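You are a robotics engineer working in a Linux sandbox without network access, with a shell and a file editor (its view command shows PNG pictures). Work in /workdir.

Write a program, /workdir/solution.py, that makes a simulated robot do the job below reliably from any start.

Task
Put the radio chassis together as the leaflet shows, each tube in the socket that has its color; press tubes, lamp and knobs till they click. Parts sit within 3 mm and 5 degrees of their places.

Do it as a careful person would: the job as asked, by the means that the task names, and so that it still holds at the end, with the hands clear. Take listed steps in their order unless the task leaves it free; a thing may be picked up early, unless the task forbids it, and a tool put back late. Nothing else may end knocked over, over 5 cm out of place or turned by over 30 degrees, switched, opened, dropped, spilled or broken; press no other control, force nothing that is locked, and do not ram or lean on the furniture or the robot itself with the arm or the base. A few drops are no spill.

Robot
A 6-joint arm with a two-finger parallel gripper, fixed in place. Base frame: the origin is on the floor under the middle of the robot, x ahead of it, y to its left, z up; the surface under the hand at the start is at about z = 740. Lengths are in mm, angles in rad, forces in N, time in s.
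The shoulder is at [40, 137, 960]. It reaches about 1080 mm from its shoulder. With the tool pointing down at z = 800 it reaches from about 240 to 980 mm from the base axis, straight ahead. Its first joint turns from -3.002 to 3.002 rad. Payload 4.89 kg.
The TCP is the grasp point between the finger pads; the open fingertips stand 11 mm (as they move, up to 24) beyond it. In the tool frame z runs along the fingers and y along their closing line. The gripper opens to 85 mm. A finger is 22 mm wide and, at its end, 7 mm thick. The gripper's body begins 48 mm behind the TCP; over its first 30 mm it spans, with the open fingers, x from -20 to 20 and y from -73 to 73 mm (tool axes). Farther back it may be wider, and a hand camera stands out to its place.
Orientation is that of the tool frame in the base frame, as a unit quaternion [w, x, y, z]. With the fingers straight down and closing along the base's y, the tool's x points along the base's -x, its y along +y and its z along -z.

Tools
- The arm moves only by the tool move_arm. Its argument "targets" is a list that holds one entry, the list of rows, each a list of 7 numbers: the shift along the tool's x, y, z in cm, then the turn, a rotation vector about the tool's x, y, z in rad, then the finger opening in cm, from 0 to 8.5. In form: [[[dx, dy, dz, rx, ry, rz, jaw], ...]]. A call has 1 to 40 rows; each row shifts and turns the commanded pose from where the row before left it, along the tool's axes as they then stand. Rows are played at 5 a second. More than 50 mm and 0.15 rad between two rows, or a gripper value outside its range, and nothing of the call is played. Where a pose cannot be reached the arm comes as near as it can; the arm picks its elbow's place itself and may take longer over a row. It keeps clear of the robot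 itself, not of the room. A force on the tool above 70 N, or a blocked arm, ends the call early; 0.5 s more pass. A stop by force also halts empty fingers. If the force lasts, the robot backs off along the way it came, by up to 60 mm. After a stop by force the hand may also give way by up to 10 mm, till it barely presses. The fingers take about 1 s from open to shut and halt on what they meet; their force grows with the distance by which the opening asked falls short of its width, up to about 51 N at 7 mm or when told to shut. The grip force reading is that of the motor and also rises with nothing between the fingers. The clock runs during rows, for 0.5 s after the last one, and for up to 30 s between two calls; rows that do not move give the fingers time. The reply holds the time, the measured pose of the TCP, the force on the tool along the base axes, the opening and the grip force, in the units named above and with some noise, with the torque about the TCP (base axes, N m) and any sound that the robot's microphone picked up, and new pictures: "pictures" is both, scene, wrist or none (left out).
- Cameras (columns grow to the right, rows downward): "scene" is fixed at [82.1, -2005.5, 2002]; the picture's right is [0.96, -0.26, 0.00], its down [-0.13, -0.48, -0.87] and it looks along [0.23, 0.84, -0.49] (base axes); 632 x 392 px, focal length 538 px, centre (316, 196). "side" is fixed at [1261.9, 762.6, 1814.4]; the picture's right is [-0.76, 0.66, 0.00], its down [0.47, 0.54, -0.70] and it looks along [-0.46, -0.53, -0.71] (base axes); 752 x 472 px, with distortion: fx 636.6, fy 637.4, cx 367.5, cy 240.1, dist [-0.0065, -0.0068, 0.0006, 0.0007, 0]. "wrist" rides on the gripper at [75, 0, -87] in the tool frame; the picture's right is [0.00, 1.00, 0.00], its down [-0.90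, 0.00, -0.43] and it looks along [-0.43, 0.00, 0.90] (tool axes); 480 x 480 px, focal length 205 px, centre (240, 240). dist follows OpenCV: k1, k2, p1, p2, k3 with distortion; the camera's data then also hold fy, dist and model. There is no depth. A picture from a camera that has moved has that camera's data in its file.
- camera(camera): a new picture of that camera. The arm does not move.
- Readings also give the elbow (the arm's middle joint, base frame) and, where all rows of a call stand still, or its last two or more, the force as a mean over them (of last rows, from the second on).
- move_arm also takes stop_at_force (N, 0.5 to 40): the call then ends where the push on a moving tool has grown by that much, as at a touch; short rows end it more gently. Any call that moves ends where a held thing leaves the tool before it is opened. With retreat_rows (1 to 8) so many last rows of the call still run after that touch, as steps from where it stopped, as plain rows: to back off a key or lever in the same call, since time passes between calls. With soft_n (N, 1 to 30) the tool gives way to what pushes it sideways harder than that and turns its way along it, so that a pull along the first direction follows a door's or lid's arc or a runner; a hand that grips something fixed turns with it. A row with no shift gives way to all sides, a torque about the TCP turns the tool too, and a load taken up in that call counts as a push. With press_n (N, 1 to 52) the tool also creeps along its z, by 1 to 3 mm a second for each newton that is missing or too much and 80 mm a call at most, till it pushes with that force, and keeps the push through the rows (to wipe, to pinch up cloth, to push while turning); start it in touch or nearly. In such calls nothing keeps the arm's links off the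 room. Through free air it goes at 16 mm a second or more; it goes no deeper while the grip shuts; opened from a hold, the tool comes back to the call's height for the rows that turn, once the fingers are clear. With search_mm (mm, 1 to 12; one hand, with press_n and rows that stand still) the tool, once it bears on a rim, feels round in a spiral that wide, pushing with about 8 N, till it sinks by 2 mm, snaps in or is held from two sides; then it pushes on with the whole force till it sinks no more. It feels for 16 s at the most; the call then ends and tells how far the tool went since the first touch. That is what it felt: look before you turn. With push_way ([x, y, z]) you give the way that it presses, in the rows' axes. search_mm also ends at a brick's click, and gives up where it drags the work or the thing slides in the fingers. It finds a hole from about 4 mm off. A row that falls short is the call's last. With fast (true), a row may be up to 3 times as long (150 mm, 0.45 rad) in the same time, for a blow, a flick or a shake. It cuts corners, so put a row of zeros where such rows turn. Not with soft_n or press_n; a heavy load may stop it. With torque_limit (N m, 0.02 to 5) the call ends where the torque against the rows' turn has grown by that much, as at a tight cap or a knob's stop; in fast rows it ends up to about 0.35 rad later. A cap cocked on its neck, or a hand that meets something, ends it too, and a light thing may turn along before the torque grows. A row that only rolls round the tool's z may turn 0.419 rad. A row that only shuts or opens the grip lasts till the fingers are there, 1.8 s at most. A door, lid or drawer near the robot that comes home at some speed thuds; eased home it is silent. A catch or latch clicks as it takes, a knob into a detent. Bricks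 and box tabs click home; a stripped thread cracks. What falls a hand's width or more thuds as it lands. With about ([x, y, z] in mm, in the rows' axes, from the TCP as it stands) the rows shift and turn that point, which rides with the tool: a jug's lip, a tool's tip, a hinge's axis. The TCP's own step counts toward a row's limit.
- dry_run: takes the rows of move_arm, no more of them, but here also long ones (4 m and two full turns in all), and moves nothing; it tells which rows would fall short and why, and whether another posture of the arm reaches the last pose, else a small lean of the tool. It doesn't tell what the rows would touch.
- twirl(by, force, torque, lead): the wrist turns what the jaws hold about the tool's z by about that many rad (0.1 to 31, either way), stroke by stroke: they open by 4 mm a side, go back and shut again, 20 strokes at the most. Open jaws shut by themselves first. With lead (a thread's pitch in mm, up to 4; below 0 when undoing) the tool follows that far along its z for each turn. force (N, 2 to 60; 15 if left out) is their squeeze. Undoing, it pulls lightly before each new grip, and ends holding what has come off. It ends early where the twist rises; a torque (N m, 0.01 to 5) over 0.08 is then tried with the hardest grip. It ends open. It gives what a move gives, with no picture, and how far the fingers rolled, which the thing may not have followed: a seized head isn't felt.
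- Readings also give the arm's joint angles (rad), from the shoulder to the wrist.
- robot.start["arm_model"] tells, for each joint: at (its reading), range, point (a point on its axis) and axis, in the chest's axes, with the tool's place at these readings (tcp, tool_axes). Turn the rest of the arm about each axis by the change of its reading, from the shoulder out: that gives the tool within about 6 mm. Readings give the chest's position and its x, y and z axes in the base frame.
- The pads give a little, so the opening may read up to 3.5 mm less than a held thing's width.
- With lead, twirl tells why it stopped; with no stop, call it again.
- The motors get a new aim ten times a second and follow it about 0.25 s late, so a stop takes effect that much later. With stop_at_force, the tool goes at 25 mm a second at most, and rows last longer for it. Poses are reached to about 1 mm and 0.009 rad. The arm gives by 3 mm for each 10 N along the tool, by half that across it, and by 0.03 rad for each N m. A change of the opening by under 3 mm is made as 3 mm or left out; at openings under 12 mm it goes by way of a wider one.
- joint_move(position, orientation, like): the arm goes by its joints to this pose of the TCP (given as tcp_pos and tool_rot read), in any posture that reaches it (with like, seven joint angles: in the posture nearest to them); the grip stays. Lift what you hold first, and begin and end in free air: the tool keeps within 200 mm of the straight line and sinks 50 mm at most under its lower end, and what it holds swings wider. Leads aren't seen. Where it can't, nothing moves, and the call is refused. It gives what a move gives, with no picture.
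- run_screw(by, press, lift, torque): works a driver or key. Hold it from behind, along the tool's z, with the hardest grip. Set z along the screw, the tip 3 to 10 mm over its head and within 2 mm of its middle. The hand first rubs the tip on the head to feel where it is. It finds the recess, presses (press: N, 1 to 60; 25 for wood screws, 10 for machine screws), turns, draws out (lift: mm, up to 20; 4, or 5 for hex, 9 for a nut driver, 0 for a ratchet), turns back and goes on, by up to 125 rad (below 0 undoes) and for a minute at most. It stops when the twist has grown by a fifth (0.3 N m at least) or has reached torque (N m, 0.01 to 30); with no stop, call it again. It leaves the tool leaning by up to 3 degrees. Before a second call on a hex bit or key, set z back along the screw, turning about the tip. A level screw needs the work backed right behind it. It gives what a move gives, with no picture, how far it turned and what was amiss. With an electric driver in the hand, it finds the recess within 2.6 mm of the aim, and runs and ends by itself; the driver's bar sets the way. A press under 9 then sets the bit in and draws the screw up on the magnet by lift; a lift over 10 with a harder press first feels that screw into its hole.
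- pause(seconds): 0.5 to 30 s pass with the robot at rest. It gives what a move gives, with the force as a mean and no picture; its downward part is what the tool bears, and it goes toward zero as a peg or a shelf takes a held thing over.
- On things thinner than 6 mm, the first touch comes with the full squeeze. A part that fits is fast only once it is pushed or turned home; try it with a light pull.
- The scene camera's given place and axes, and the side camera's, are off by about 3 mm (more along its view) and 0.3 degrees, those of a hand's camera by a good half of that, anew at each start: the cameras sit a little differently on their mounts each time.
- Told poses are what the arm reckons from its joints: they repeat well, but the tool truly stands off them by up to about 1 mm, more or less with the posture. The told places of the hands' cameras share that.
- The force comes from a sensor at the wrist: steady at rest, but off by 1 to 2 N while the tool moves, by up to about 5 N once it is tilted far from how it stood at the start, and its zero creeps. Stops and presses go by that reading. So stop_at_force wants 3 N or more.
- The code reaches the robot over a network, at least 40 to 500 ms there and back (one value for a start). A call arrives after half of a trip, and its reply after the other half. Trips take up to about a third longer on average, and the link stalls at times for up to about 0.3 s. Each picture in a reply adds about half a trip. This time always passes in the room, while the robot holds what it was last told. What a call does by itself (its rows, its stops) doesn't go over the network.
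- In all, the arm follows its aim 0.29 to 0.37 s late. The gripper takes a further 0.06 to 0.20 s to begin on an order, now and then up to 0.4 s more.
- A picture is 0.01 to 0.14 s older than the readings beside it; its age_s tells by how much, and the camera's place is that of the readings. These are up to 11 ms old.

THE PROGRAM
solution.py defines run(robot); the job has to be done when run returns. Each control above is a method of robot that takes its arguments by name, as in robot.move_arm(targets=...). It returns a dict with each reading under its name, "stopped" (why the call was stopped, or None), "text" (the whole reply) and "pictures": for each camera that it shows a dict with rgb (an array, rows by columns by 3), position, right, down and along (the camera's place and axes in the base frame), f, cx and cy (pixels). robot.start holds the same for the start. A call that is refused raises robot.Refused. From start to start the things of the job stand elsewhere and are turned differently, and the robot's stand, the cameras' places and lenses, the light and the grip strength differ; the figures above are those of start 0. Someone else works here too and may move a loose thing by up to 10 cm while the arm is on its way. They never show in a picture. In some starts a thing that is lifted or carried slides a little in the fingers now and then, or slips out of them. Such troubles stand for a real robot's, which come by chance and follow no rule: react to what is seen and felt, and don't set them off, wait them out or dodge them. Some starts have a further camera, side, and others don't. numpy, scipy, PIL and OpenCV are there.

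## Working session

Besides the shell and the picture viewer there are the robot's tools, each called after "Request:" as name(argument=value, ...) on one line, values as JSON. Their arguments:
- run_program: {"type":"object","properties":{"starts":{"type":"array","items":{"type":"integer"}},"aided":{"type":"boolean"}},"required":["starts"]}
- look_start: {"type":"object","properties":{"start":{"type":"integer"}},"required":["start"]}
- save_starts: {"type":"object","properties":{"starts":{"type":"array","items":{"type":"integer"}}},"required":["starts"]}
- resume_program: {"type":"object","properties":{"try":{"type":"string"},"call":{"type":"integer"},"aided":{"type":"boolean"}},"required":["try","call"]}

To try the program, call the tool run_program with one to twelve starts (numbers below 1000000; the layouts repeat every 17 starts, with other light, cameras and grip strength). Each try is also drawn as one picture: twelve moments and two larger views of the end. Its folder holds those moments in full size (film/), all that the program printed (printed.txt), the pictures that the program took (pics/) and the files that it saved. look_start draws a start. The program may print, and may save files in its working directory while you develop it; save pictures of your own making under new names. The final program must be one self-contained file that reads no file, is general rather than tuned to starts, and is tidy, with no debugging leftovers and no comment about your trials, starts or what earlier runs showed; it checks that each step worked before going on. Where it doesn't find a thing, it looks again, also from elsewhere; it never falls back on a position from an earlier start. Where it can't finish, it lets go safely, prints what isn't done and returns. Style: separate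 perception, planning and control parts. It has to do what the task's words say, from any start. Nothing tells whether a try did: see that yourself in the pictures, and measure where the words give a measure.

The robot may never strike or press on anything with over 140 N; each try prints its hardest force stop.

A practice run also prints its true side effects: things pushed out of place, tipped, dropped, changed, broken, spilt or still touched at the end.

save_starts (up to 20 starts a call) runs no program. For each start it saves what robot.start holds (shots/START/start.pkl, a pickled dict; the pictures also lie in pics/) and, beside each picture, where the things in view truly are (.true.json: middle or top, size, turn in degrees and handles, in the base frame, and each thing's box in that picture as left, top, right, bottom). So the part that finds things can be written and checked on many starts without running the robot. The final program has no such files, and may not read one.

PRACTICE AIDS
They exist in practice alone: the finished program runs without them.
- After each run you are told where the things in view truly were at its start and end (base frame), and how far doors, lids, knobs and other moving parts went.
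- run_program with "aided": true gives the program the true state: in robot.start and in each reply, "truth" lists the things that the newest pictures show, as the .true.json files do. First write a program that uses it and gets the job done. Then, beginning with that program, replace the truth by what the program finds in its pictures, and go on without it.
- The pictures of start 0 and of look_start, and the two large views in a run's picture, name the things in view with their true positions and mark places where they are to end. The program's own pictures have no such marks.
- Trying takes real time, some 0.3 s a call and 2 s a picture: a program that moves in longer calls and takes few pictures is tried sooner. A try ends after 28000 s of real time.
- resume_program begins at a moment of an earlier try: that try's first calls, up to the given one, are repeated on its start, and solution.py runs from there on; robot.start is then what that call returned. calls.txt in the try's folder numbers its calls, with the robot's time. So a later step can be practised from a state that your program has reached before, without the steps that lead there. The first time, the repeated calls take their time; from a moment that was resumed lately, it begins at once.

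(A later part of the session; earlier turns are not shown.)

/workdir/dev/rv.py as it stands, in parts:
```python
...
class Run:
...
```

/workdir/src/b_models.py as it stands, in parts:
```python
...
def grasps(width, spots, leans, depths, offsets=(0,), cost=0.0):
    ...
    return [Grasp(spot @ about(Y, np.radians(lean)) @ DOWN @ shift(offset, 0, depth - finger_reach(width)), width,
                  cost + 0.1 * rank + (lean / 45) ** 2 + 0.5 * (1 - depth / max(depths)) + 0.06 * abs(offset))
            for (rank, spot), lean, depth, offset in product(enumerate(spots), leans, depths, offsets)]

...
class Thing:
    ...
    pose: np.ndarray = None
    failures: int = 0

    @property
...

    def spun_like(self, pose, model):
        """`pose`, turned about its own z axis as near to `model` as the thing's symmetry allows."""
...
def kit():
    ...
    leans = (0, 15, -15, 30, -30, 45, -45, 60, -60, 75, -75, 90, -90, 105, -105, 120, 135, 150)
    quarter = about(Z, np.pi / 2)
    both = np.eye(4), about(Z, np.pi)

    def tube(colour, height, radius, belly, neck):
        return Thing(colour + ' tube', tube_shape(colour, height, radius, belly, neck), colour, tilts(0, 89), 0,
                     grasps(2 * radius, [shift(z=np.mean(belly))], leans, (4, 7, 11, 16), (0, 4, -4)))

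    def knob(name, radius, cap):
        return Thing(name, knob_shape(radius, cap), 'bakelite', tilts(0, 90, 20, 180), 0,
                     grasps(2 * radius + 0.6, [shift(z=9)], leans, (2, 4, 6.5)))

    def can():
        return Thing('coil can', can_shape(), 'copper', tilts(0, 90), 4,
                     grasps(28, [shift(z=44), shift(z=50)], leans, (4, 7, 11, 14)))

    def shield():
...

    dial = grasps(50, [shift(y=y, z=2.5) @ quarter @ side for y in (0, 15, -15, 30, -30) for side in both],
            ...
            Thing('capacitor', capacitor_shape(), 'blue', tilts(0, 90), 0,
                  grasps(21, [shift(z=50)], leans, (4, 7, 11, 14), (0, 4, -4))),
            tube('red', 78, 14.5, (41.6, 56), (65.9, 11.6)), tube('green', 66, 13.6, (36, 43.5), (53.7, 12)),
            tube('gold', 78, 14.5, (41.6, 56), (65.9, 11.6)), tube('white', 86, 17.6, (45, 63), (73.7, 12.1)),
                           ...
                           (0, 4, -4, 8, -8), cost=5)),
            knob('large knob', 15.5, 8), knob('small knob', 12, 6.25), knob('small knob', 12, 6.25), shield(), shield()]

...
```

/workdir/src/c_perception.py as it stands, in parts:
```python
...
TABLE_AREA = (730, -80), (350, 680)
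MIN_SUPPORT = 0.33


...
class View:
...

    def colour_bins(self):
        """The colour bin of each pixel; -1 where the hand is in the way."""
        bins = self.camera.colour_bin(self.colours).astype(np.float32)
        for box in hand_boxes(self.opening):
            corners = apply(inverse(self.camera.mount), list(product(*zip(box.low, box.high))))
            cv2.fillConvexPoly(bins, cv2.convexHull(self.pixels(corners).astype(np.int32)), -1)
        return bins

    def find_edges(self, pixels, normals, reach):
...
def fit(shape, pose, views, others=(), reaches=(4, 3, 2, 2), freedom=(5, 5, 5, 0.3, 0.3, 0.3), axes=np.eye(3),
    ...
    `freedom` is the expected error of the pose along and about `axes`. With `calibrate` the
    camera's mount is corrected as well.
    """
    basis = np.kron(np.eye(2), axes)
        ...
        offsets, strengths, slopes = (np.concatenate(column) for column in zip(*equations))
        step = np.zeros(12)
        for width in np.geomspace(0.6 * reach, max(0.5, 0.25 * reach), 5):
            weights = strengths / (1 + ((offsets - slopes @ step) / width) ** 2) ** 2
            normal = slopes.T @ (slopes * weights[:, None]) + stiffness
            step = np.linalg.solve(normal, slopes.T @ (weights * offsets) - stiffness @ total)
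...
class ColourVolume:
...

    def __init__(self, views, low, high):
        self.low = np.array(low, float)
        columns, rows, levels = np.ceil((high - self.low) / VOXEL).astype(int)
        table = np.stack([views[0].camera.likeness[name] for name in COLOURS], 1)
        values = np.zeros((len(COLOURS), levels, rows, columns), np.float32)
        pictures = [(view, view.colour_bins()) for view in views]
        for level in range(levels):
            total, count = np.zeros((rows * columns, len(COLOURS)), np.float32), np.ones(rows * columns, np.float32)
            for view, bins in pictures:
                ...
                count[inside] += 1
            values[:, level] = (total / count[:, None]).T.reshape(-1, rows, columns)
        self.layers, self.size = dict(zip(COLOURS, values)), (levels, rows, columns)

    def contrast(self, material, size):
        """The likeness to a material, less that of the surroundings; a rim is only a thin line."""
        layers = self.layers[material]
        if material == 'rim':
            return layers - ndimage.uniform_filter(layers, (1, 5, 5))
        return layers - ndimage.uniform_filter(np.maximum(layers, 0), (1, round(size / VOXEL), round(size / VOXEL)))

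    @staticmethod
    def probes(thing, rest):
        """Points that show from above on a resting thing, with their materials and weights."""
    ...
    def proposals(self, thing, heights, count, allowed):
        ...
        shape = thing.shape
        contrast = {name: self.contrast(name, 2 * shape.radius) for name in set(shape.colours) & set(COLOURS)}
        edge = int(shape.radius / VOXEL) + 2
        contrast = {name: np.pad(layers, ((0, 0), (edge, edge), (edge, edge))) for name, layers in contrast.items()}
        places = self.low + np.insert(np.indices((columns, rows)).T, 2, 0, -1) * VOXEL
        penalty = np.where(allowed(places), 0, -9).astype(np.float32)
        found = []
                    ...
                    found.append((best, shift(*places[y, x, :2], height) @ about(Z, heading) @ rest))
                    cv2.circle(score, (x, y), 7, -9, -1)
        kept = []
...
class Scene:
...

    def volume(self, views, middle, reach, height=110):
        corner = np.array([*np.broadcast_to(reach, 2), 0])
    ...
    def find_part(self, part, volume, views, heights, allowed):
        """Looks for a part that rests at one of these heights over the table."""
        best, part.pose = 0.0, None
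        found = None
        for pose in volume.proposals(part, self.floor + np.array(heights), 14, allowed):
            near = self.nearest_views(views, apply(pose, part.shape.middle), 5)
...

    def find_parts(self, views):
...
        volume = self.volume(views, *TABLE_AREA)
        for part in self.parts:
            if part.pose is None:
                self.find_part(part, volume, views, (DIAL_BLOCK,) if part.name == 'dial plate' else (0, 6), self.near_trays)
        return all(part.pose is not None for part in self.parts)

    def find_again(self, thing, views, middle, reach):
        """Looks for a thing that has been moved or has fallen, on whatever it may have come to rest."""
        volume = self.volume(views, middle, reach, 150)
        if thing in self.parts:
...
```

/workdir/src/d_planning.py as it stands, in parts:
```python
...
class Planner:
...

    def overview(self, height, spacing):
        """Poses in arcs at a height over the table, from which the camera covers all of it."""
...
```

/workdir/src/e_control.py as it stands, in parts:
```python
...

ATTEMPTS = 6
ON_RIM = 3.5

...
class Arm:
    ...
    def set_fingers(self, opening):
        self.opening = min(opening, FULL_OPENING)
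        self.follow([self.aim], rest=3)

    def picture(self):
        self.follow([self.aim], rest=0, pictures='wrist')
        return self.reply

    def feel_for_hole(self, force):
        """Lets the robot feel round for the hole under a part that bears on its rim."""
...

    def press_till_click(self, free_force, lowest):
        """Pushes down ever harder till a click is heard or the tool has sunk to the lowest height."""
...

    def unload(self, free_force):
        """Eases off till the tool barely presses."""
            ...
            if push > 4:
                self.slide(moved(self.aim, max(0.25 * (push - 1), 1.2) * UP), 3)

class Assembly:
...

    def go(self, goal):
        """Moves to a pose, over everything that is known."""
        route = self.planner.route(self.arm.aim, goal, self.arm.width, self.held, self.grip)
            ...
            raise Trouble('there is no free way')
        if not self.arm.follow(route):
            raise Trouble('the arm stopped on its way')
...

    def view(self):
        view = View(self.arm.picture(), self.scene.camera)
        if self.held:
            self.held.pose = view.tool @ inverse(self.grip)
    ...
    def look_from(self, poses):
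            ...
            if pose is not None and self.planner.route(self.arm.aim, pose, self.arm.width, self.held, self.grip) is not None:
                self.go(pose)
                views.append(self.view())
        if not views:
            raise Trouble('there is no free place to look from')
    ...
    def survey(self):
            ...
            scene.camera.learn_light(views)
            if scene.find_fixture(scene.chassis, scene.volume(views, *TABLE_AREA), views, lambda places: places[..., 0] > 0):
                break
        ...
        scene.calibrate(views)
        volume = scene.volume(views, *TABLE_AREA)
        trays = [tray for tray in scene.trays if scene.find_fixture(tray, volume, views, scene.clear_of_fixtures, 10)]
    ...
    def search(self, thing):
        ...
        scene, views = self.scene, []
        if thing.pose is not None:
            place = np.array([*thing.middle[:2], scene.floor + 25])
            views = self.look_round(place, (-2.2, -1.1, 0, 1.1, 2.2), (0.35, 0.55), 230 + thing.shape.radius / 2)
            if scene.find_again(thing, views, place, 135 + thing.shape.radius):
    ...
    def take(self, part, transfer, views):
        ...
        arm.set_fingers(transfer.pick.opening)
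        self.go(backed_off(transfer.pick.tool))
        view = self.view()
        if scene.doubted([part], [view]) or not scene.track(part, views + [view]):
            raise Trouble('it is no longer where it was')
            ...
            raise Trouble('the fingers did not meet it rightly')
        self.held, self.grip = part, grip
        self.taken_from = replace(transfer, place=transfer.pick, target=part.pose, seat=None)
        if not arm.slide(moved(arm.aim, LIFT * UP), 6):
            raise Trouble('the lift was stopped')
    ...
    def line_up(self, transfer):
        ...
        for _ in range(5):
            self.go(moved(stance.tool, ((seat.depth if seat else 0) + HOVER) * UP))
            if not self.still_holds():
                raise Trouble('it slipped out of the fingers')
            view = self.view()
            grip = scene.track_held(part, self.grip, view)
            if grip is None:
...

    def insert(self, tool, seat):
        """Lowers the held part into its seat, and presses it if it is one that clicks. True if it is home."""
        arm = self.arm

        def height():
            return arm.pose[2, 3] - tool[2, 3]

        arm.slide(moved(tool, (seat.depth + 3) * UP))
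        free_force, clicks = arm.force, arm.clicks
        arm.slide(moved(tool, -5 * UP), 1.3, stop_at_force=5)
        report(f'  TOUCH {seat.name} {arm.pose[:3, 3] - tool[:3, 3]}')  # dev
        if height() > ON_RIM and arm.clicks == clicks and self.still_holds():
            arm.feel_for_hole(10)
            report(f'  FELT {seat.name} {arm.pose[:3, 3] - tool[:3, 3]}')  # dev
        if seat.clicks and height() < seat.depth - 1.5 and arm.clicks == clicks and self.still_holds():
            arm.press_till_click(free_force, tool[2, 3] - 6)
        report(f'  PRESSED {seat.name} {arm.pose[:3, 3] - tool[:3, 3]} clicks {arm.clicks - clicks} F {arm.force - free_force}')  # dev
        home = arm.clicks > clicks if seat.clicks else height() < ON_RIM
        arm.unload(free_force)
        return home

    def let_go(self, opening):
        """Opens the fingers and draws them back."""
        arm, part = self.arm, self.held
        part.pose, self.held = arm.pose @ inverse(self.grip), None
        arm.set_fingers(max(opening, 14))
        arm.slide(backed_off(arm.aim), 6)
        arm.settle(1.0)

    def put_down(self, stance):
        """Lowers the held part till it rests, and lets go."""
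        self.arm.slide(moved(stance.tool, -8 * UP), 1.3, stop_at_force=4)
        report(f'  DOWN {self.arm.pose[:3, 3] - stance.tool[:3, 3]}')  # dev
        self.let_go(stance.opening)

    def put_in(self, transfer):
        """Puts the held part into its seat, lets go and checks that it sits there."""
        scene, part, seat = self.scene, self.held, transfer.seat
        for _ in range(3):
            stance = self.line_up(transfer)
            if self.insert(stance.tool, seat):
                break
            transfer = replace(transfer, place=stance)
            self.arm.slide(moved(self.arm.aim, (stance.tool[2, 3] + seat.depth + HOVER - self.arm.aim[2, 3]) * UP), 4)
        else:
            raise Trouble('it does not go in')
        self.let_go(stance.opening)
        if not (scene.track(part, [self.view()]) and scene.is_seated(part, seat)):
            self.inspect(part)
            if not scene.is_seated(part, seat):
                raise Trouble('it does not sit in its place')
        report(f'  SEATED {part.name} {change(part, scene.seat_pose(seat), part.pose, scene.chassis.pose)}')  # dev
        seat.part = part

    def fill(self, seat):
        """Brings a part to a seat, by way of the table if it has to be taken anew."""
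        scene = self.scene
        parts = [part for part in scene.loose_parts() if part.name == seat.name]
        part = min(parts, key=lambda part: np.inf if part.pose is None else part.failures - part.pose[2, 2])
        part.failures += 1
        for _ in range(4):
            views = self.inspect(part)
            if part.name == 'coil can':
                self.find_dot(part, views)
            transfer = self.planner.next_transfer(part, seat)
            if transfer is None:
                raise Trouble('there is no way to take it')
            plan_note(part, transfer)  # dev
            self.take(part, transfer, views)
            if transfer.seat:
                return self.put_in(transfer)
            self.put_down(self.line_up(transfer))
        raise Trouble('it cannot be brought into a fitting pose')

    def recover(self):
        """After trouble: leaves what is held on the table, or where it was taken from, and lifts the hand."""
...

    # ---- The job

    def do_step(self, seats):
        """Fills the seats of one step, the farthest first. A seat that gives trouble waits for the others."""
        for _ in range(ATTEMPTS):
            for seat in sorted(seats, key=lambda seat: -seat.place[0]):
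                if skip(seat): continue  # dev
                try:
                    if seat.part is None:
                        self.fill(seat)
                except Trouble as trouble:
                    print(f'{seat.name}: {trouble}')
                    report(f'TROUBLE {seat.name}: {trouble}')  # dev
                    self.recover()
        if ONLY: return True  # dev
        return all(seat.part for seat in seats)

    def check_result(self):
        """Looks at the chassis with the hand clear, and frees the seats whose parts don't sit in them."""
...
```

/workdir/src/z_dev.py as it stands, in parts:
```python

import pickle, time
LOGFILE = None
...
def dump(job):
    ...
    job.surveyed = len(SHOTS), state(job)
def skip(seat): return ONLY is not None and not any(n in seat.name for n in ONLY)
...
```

View /workdir/v.png

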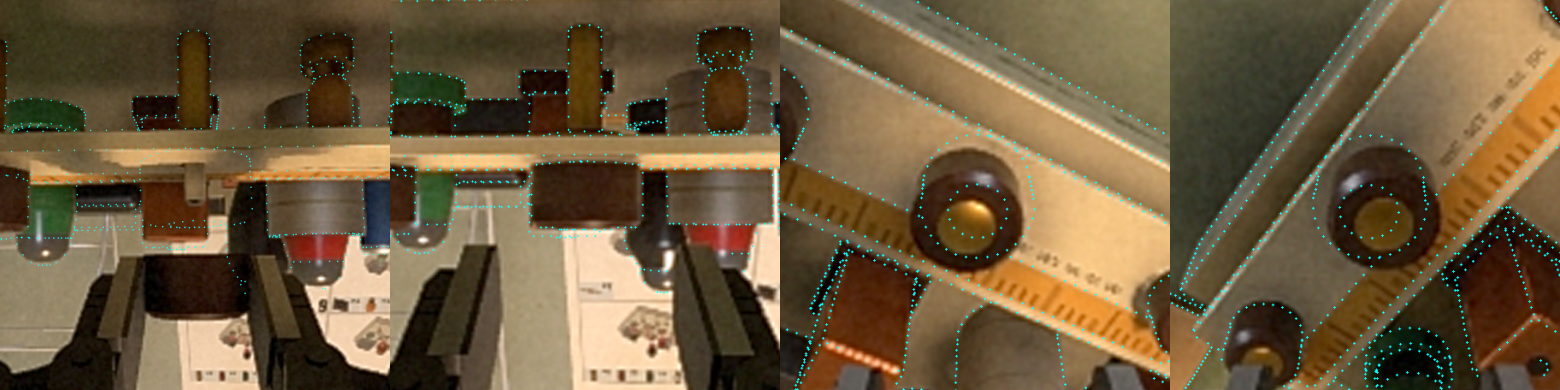

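```bash
cd /workdir && python - <<'E'
import re,glob,collections
W=collections.defaultdict(list)
for f in glob.glob('runs/01[12]*/log.txt'):
    name=None
    for l in open(f):
        if l.startswith('PLAN'): name=l[5:l.index('[')]
        m=re.search(r' w([\d.]+) g([\d.]+)',l)
        if m and name and float(m[2])>30 and float(m[1])>2: W[name].append(float(m[1])); name=None
print(dict(W))
E
python - <<'E'
p='/workdir/src/b_models.py'; s=open(p).read()
s=s.replace("""                     grasps(2 * radius, [shift(z=np.mean(belly))], leans, (4, 7, 11, 16), (0, 4, -4)))""",
"""                     grasps(2 * radius, [shift(z=np.mean(belly))], leans, (4, 7, 11, 16), (0, 4, -4))
                     + grasps(25, [shift(z=12)], crosswise, (4, 8), cost=4))""")
s=s.replace("grasps(2 * radius + 0.6, [shift(z=9)]","grasps(2 * radius, [shift(z=9)]")
s=s.replace("knob('large knob', 15.5, 8), knob('small knob', 12, 6.25), knob('small knob', 12, 6.25)","knob('large knob', 15.9, 8), knob('small knob', 12.4, 6.25), knob('small knob', 12.4, 6.25)")
s=s.replace("""grasps(28, [shift(z=44), shift(z=50)], leans, (4, 7, 11, 14)))""","""grasps(28, [shift(z=44), shift(z=50)], leans, (4, 7, 11, 14))
                     + grasps(28, [shift(z=z) for z in (33, 22, 12)], crosswise, (4, 9), cost=1))""")
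s=s.replace("""        return Thing('shield', shield_shape(), 'rim', tilts(0, 90, 12), 0, grasps(40, [shift(z=47)], leans, (6, 12)))""",
"""        return Thing('shield', shield_shape(), 'rim', tilts(0, 90, 12), 0,
                     grasps(40, [shift(z=47)], leans, (6, 12)) + grasps(40, [shift(z=29), shift(z=12)], crosswise, (6,), cost=1))""")
s=s.replace("""grasps(21, [shift(z=50)], leans, (4, 7, 11, 14), (0, 4, -4))),""","""grasps(21, [shift(z=50)], leans, (4, 7, 11, 14), (0, 4, -4))
                  + grasps(21, [shift(z=33), shift(z=16)], crosswise, (4, 7), cost=1)),""")
s=s.replace("    quarter = about(Z, np.pi / 2)\n","    crosswise = (60, 75, -75, 90, -90, 105, -105, 120)\n    quarter = about(Z, np.pi / 2)\n")
s=s.replace("cost + 0.1 * rank + (lean / 45) ** 2 +","cost + 0.1 * rank + (lean / (45 if lean > 0 else 38)) ** 2 +")
s=s.replace("    failures: int = 0\n","    lost_at: np.ndarray = None\n    failures: int = 0\n")
s=s.replace("""    def spun_like(self""","""    def lose(self):
        \"\"\"Forgets the pose, but not the place where the thing was last.\"\"\"
        if self.pose is not None:
            self.lost_at, self.pose = self.middle, None

    def spun_like(self""")
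open(p,'w').write(s)

p='/workdir/src/c_perception.py'; s=open(p).read()
# limited trust in many edge points
s=s.replace("""            weights = strengths / (1 + ((offsets - slopes @ step) / width) ** 2) ** 2
""","""            weights = trust * strengths / (1 + ((offsets - slopes @ step) / width) ** 2) ** 2
""").replace("""        step = np.zeros(12)
        for width""","""        step, trust = np.zeros(12), min(1, 0.4 * shape.radius * len(equations) / len(offsets))
        for width""")
s=s.replace("""    camera's mount is corrected as well.
""","""    camera's mount is corrected as well. Neighbouring edge points share their errors, so together
    they count for no more than the shape's size warrants.
""")
# masks, int8 volume
s=s.replace('''    def colour_bins(self):
        """The colour bin of each pixel; -1 where the hand is in the way."""
        bins = self.camera.colour_bin(self.colours).astype(np.float32)
        for box in hand_boxes(self.opening):
            corners = apply(inverse(self.camera.mount), list(product(*zip(box.low, box.high))))
            cv2.fillConvexPoly(bins, cv2.convexHull(self.pixels(corners).astype(np.int32)), -1)
        return bins
''','''    def colour_bins(self, known):
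        """The colour bin of each pixel; -1 where the hand or the hull of a known cloud of points shows."""
        bins = self.camera.colour_bin(self.colours).astype(np.float32)
        hand = [apply(self.tool, list(product(*zip(box.low, box.high)))) for box in hand_boxes(self.opening)]
        for cloud in hand + [cloud for cloud in known if apply(inverse(self.pose), cloud)[:, 2].min() > 30]:
            cv2.fillConvexPoly(bins, cv2.convexHull(self.project(cloud).round().astype(np.int32)), -1)
        return bins
''')
s=s.replace("""    def __init__(self, views, low, high):
        self.low = np.array(low, float)""","""    def __init__(self, views, low, high, materials, known):
        self.low = np.array(low, float)""")
s=s.replace("""likeness[name] for name in COLOURS], 1)
        values = np.zeros((len(COLOURS), levels, rows, columns), np.float32)
        pictures = [(view, view.colour_bins()) for view in views]""","""likeness[name] for name in materials], 1)
        values = np.zeros((len(materials), levels, rows, columns), np.int8)
        pictures = [(view, view.colour_bins(known)) for view in views]""")
s=s.replace("np.zeros((rows * columns, len(COLOURS)), np.float32)","np.zeros((rows * columns, len(materials)), np.float32)")
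s=s.replace("values[:, level] = (total / count[:, None]).T.reshape(-1, rows, columns)","values[:, level] = np.round(32 * total / count[:, None]).T.reshape(-1, rows, columns)")
s=s.replace("dict(zip(COLOURS, values))","dict(zip(materials, values))")
s=s.replace("""        layers = self.layers[material]
        if material == 'rim':
            return layers - ndimage.uniform_filter(layers, (1, 5, 5))
        return layers - ndimage.uniform_filter(np.maximum(layers, 0), (1, round(size / VOXEL), round(size / VOXEL)))
""","""        layers = self.layers[material]
        if material == 'rim':
            return layers - ndimage.uniform_filter(layers, (1, 5, 5), np.int16)
        return layers - ndimage.uniform_filter(np.maximum(layers, 0), (1, round(size / VOXEL), round(size / VOXEL)), np.int16)
""")
s=s.replace("""        contrast = {name: self.contrast(name, 2 * shape.radius) for name in set(shape.colours) & set(COLOURS)}
        edge = int(shape.radius / VOXEL) + 2
        contrast = {name: np.pad(layers, ((0, 0), (edge, edge), (edge, edge))) for name, layers in contrast.items()}
""","""        edge = int(shape.radius / VOXEL) + 2
        contrast = {name: np.pad(self.contrast(name, 2 * shape.radius), ((0, 0), (edge, edge), (edge, edge)))
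                    for name in set(shape.colours) & set(COLOURS)}
""")
s=s.replace("np.where(allowed(places), 0, -9)","np.where(allowed(places), 0, -999)").replace("cv2.circle(score, (x, y), 7, -9, -1)","cv2.circle(score, (x, y), 7, -999, -1)")
old=s[s.index("    def volume(self"):s.index("    @staticmethod\n    def nearest_views")]
s=s.replace(old,'''    def volume(self, wanted, views, middle, reach, height=110):
        """The colours of the wanted things in a box on the table, as far as no known part explains them."""
        corner, middle = np.array([*np.broadcast_to(reach, 2), 0]), np.array([*middle[:2], self.floor])
        materials = sorted({name for thing in wanted for name in thing.shape.colours} & set(COLOURS))
        known = [apply(part.pose, part.shape.cloud) for part in self.things(self.chassis, *self.trays, *wanted)]
        if self.chassis.pose is not None and self.chassis not in wanted:
            known += [apply(self.chassis.pose @ solid.at, solid.faces(4)[0]) for solid in self.chassis.shape.solids[1:]]
        return ColourVolume(views, middle - corner, middle + corner + height * Z, materials, known)

''')
s=s.replace("""        best, part.pose = 0.0, None
        found = None
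""","""        best, found = MIN_WORTH, None
        part.lose()
""").replace("MIN_SUPPORT = 0.33\n","MIN_SUPPORT, MIN_WORTH = 0.33, 0.55\n")
old=s[s.index("    def find_parts(self"):s.index("    def find_again")]
s=s.replace(old,'''    def find_parts(self, views):
        """Looks by the trays for the parts that are still missing. True if all are found."""
        for _ in range(2):
            missing = [part for part in self.parts if part.pose is None]
            volume = self.volume(missing, views, *TABLE_AREA) if missing else None
            for part in missing:
                self.find_part(part, volume, views, (DIAL_BLOCK,) if part.name == 'dial plate' else (0, 6), self.near_trays)
        return all(part.pose is not None for part in self.parts)

''')
s=s.replace("volume = self.volume(views, middle, reach, 150)","volume = self.volume([thing], views, middle, reach, 150)")
open(p,'w').write(s)

p='/workdir/src/d_planning.py'; s=open(p).read()
s=s.replace("""    def overview(self""","""    def clearing(self, part):
        \"\"\"A loose neighbour of a part, and a move that takes it out of the way; or None.\"\"\"
        neighbours = [other for other in self.scene.loose_parts() if other is not part and other.pose is not None]
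        for other in sorted(neighbours, key=lambda other: length(other.middle - part.middle) - other.shape.radius)[:3]:
            obstacles, best = self.obstacles(other), None
            if length(other.middle - part.middle) < other.shape.radius + 80:
                for rest in self.staging_poses(other, obstacles):
                    best = self.transfer(other, other.pose, rest, None, obstacles, best.cost if best else np.inf) or best
            if best:
                return other, best
        return None

    def lift(self, part, tool, width):
        \"\"\"The step by which to lift a part: straight up, unless another part hangs over it.\"\"\"
        others = Obstacles(self.scene, self.kinematics, part, self.scene.chassis, *self.scene.trays)
        obstacles, cloud = self.obstacles(part), apply(part.pose, part.shape.cloud)
        steps = LIFT * np.vstack([UP] + [UP + slant * circle(1, 1) for slant in (0.4, 0.9)])
        ways = steps[:, None] * np.linspace(0.15, 1, 7)[:, None]
        gaps = [min(others.tree.query(cloud + way[:, None], distance_upper_bound=3)[0].min(), 3,
                    obstacles.clearance(moved(tool, way), width).min() + 1) for way in ways]
        return steps[0] if gaps[0] > 1.8 or abs(part.pose[2, 2]) > 0.99 else steps[np.argmax(gaps)]

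    def pressing(self, part):
        \"\"\"The stance in which the shut fingertips lie on top of a part.\"\"\"
        heart = apply(part.pose, (part.shape.cloud[:, 2].max() - 8) * Z)
        tools = [frame(origin=heart) @ about(Z, heading) @ about(Y, lean) @ DOWN @ shift(z=-8 - finger_reach(0))
                 for heading in np.arange(24) * np.pi / 12 for lean in (0, 0.15, 0.3, 0.45)]
        return self.stance(np.array(tools), 0, self.obstacles(part), HOVER, ((0, 0),))

    def overview(self""")
open(p,'w').write(s)

p='/workdir/src/e_control.py'; s=open(p).read()
s=s.replace("""    def picture(self):
        self.follow([self.aim], rest=0, pictures='wrist')
        return self.reply

""","")
s=s.replace("self.follow([self.aim], rest=3)","self.follow([self.aim])")
old=s[s.index("    def press_till_click"):s.index("    def unload")]
s=s.replace(old,'''    def press_till_click(self, free_force, limit, lowest):
        """Pushes down ever harder, till a click is heard, the force is at its limit or the tool at its lowest."""
        clicks = self.clicks
        for force in (*np.arange(14, limit, 7), limit):
            missing = force - (self.force - free_force)[2]
            if self.clicks > clicks or self.pose[2, 3] < lowest:
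                break
            if missing > 1:
                self.slide(moved(self.aim, -max(0.33 * missing, 1.2) * UP), 1.5)

''')
s=s.replace("max(0.25 * (push - 1), 1.2) * UP), 3)","max(0.33 * (push - 1), 1.2) * UP), 4)")
s=s.replace('''    def go(self, goal):
        """Moves to a pose, over everything that is known."""''','''    def go(self, goal, **options):
        """Moves to a pose, over everything that is known."""''')
s=s.replace("if not self.arm.follow(route):","if not self.arm.follow(route, rest=3, **options):")
s=s.replace('''    def view(self):
        view = View(self.arm.picture(), self.scene.camera)
''','''    def view_from(self, pose):
        self.go(pose, pictures='wrist')
        return self.last_view()

    def last_view(self):
        view = View(self.arm.reply, self.scene.camera)
''')
s=s.replace("""                self.go(pose)
                views.append(self.view())
""","""                views.append(self.view_from(pose))
""")
s=s.replace("scene.volume(views, *TABLE_AREA), views, lambda","scene.volume([scene.chassis], views, *TABLE_AREA), views, lambda")
s=s.replace("volume = scene.volume(views, *TABLE_AREA)","volume = scene.volume(scene.trays, views, *TABLE_AREA, 40)")
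s=s.replace("""        if thing.pose is not None:
            place = np.array([*thing.middle[:2], scene.floor + 25])
""","""        if thing in scene.parts:
            thing.lose()
        place = thing.lost_at if thing.pose is None else thing.middle
        if place is not None:
            place = np.array([*place[:2], scene.floor + 25])
""")
s=s.replace("""        self.go(backed_off(transfer.pick.tool))
        view = self.view()
""","""        view = self.view_from(backed_off(transfer.pick.tool))
""")
s=s.replace("""        self.held, self.grip = part, grip
""","""        self.held, self.grip, part.failures = part, grip, -1
""")
s=s.replace("if not arm.slide(moved(arm.aim, LIFT * UP), 6):","if not arm.slide(moved(arm.aim, self.planner.lift(part, tool, transfer.width)), 7, rest=0):")
s=s.replace("""            self.go(moved(stance.tool, ((seat.depth if seat else 0) + HOVER) * UP))
""","""            view = self.view_from(moved(stance.tool, ((seat.depth if seat else 0) + HOVER) * UP))
""").replace("""            view = self.view()
            grip = scene""","""            grip = scene""")
old=s[s.index("    def insert(self"):s.index("    def put_down")]
s=s.replace(old,'''    def insert(self, tool, seat):
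        """Lowers the held part into its seat, and presses it as hard as the grip bears. True if it went in."""
        arm = self.arm

        def height():
            return arm.pose[2, 3] - tool[2, 3]

        arm.slide(moved(tool, (seat.depth + 3) * UP))
        free_force, clicks = arm.force, arm.clicks
        arm.slide(moved(tool, -5 * UP), 1.5, stop_at_force=5)
        report(f'  TOUCH {seat.name} {arm.pose[:3, 3] - tool[:3, 3]}')  # dev
        if height() > ON_RIM and arm.clicks == clicks and self.still_holds():
            arm.feel_for_hole(10)
            report(f'  FELT {seat.name} {arm.pose[:3, 3] - tool[:3, 3]}')  # dev
        inside = height() < max(seat.depth - 3, ON_RIM) if seat.clicks else height() < ON_RIM
        if seat.clicks and inside and arm.clicks == clicks and self.still_holds():
            arm.press_till_click(free_force, 0.45 * arm.reply['gripper_force'], arm.pose[2, 3] - 4)
        report(f'  PRESSED {seat.name} {arm.pose[:3, 3] - tool[:3, 3]} clicks {arm.clicks - clicks} F {arm.force - free_force}')  # dev
        arm.unload(free_force)
        return inside or arm.clicks > clicks

    def press_home(self, part):
        """Presses on a part that stands in its seat with the shut fingertips, till it clicks."""
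        arm, stance = self.arm, self.planner.pressing(part)
        if stance.tool is None:
            raise Trouble('there is no room to press it')
        self.go(self.planner.raised(arm.aim, stance.tool[2, 3] + HOVER))
        arm.set_fingers(0)
        self.go(moved(stance.tool, 8 * UP))
        free_force = arm.force
        arm.slide(moved(stance.tool, -5 * UP), 1.5, stop_at_force=5)
        arm.press_till_click(free_force, 60, stance.tool[2, 3] - 7)
        report(f'  TIP {part.name} {arm.pose[:3, 3] - stance.tool[:3, 3]} F {arm.force - free_force}')  # dev
        arm.slide(moved(stance.tool, 25 * UP), 5)
        arm.settle(1.0)

    def let_go(self, opening):
        """Opens the fingers, draws them back and takes a picture."""
        arm, part = self.arm, self.held
        part.pose, self.held = arm.pose @ inverse(self.grip), None
        arm.set_fingers(max(opening, 14))
        arm.slide(backed_off(arm.aim), 8, pictures='wrist')
        arm.settle(1.0)

''')
old=s[s.index("    def put_in(self"):s.index("    # ---- The job")]
s=s.replace(old,'''    def put_in(self, transfer):
        """Puts the held part into its seat, checks that it sits there, and sees that it has clicked."""
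        arm, scene, part, seat = self.arm, self.scene, self.held, transfer.seat
        clicks = arm.clicks
        for _ in range(3):
            stance = self.line_up(transfer)
            if self.insert(stance.tool, seat):
                break
            transfer = replace(transfer, place=stance)
            arm.slide(moved(arm.aim, (stance.tool[2, 3] + seat.depth + HOVER - arm.aim[2, 3]) * UP), 4)
        else:
            raise Trouble('it does not go in')
        self.let_go(stance.opening)
        part.pose = part.spun_like(scene.seat_pose(seat), part.pose)
        if not (scene.track(part, [self.last_view()]) and scene.is_seated(part, seat)):
            self.inspect(part)
            if not scene.is_seated(part, seat):
                raise Trouble('it does not sit in its place')
        report(f'  SEATED {part.name} {change(part, scene.seat_pose(seat), part.pose, scene.chassis.pose)}')  # dev
        part.pose = part.spun_like(scene.seat_pose(seat), part.pose)
        if seat.clicks and arm.clicks == clicks:
            self.press_home(part)
            if arm.clicks == clicks:
                raise Trouble('it does not click')
        seat.part = part

    def fill(self, seat):
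        """Brings a part to a seat, by way of the table if it has to be taken anew."""
        parts = [part for part in self.scene.loose_parts() if part.name == seat.name]
        part = min(parts, key=lambda part: part.failures - (0 if part.pose is None else 0.5 * part.pose[2, 2]))
        part.failures += 1
        for _ in range(4):
            views = self.inspect(part)
            if part.name == 'coil can':
                self.find_dot(part, views)
            transfer = self.planner.next_transfer(part, seat)
            taken, transfer = (part, transfer) if transfer or part.failures < 2 else self.planner.clearing(part) or (part, None)
            if transfer is None:
                raise Trouble('there is no way to take it')
            plan_note(taken, transfer)  # dev
            self.take(taken, transfer, views)
            if transfer.seat:
                return self.put_in(transfer)
            self.put_down(self.line_up(transfer))
        raise Trouble('it cannot be brought into a fitting pose')

    def recover(self):
        """After trouble: puts down what is held, lifts the hand, and looks for what has slipped out of it."""
        arm, part = self.arm, self.held
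        if part and self.still_holds():
            for transfer in (self.planner.way_to_table(part, self.grip, self.taken_from.width), self.taken_from):
                if transfer and self.held and self.still_holds():
                    with suppress(Trouble):
                        self.go(moved(transfer.place.tool, 25 * UP))
                        self.put_down(transfer.place)
        if self.held and self.still_holds():
            self.put_down(Stance(0, moved(arm.aim, -200 * UP), arm.width + 10))
        if self.held:
            part.pose, self.held = arm.pose @ inverse(self.grip), None
            part.lose()
        arm.slide(self.planner.raised(arm.aim, self.scene.floor + 170), 5, stop_at_force=10)
        if part and part.pose is None:
            arm.set_fingers(FULL_OPENING)
            self.search(part)

''')
old=s[s.index("    def do_step(self"):s.index("    def check_result")]
s=s.replace(old,'''    def do_step(self, seats):
        """Fills the seats of one step, the farthest first. A seat that gives trouble twice waits for the others."""
        for _, seat, _ in product(range(ROUNDS), sorted(seats, key=lambda seat: -seat.place[0]), range(2)):
            if skip(seat): continue  # dev
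            try:
                if seat.part is None:
                    self.fill(seat)
            except Trouble as trouble:
                print(f'{seat.name}: {trouble}')
                report(f'TROUBLE {seat.name}: {trouble}')  # dev
                with suppress(Trouble):
                    self.recover()
        if ONLY: return True  # dev
        return all(seat.part for seat in seats)

''')
s=s.replace("ATTEMPTS = 6\n","ROUNDS = 3\n")
open(p,'w').write(s)
p='/workdir/src/z_dev.py'; s=open(p).read()
s=s.replace("cpu {time.process_time() - t:.0f}\")","cpu {time.process_time() - t:.0f} mem {resource.getrusage(resource.RUSAGE_SELF).ru_maxrss // 1024}\")").replace("import pickle, time","import pickle, time, resource")
open(p,'w').write(s)
E
cd dev; cat > t22.py <<'E'
"""replays the survey of recorded runs"""
from rv import *
import resource
for name in sys.argv[1:]:
    t=time.time(); r=Run(name); sc=r.sc; st=r.d['surveyed'][1]; n=28 if name=='102' else 30; V=[r.view(k) for k in range(n)]; LOG.clear()
    sc.find_fixture(sc.chassis,sc.volume([sc.chassis],V[:9],*TABLE_AREA),V[:9],lambda p:p[...,0]>0); sc.calibrate(V[:n-14])
    vol=sc.volume(sc.trays,V[:n-14],*TABLE_AREA,40)
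    for tr in sc.trays: sc.find_fixture(tr,vol,V[:n-14],sc.clear_of_fixtures,10); sc.adjust_tray(tr,V)
    sc.find_parts(V)
    for tr in sc.trays: sc.adjust_tray(tr,V)
    print(name,'%.0fs'%(time.time()-t),resource.getrusage(0).ru_maxrss//1024,'floor %.1f'%sc.floor,[l.split('[')[0][8:] for l in LOG if 'found' in l and float(l.split('[')[0].replace('none','').split()[-1])<0.8],[l[2:] for l in LOG[:5] if 'adjust' not in l])
    print('  ',[(x.name,round(length(x.middle-apply(p,x.shape.middle)),1)) for x,p in zip((sc.chassis,*sc.trays,*sc.parts),st['poses']) if x.pose is not None and x.name not in('coil can','shield','small knob') and length(x.middle-apply(p,x.shape.middle))>1.5])
E
export OMP_NUM_THREADS=1; python t22.py 207 102 & python t22.py 205 212; wait
```

```text
{'capacitor ': [20.6, 20.8, 20.7, 20.8], 'coil can ': [28.0, 28.0, 28.0, 28.0, 28.0, 28.1], 'black tube ': [37.6, 37.6], 'white tube ': [34.8, 34.4], 'green tube ': [26.4, 26.4], 'red tube ': [28.8, 28.4, 28.8], 'gold tube ': [28.8, 28.8], 'shield ': [39.2, 40.4, 40.4, 39.6], 'lamp ': [30.4, 13.6, 13.6], 'speaker ': [4.8, 4.8, 4.8], 'dial plate ': [50.0, 50.0], 'small knob ': [24.8, 24.8, 24.8, 24.4], 'large knob ': [32.0, 31.2, 31.6, 32.0, 31.6, 31.6]}
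205 50s 707 floor 741.3 ['capacitor 0.75 ', 'red tube 0.74 ', 'green tube 0.71 ', 'black tube 0.72 ', 'shield 0.76 ', 'shield 0.69 '] ['chassis [0.53, 0.15, 0.53, 0.16, 0.14, 0.14]', 'tube tray [0.48, 0.47, 0.23, 0.45, 0.32, 0.17, 0.12, 0.13, 0.09, 0.08]', 'parts tray [0.6, 0.13, 0.51, 0.12, 0.51, 0.09, 0.09, 0.11, 0.1, 0.09]']
   []
212 46s 837 floor 740.5 ['red tube 0.79 ', 'green tube 0.75 ', 'black tube 0.77 ', 'shield 0.75 ', 'shield 0.68 '] ['chassis [0.53, 0.17, 0.53, 0.53, 0.14, 0.23]', 'tube tray [0.46, 0.47, 0.36, 0.13, 0.13, 0.1, 0.18, 0.28, 0.1, 0.06]', 'parts tray [0.09, 0.08, 0.07, 0.1, 0.1, 0.58, 0.11, 0.06, 0.08, 0.05]']
   []
207 54s 652 floor 741.2 ['red tube 0.75 ', 'black tube 0.72 ', 'lamp 0.55 none', 'shield 0.79 ', 'shield 0.72 '] ['chassis [0.52, 0.51, 0.42, 0.17, 0.11, 0.19]', 'tube tray [0.47, 0.47, 0.35, 0.33, 0.13, 0.11, 0.18, 0.15, 0.13, 0.18]', 'parts tray [0.61, 0.51, 0.61, 0.11, 0.11, 0.09, 0.1, 0.51, 0.11, 0.11]']
   []
102 42s 821 floor 742.1 ['green tube 0.75 ', 'lamp 0.79 ', 'shield 0.74 '] ['chassis [0.64, 0.25, 0.22, 0.56, 0.0, 0.16]', 'tube tray [0.47, 0.5, 0.13, 0.12, 0.12, 0.36, 0.13, 0.2, 0.13, 0.19]', 'parts tray [0.11, 0.1, 0.19, 0.14, 0.08, 0.08, 0.48, 0.28, 0.6, 0.13]']
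   [('green tube', np.float64(5.4))]
```

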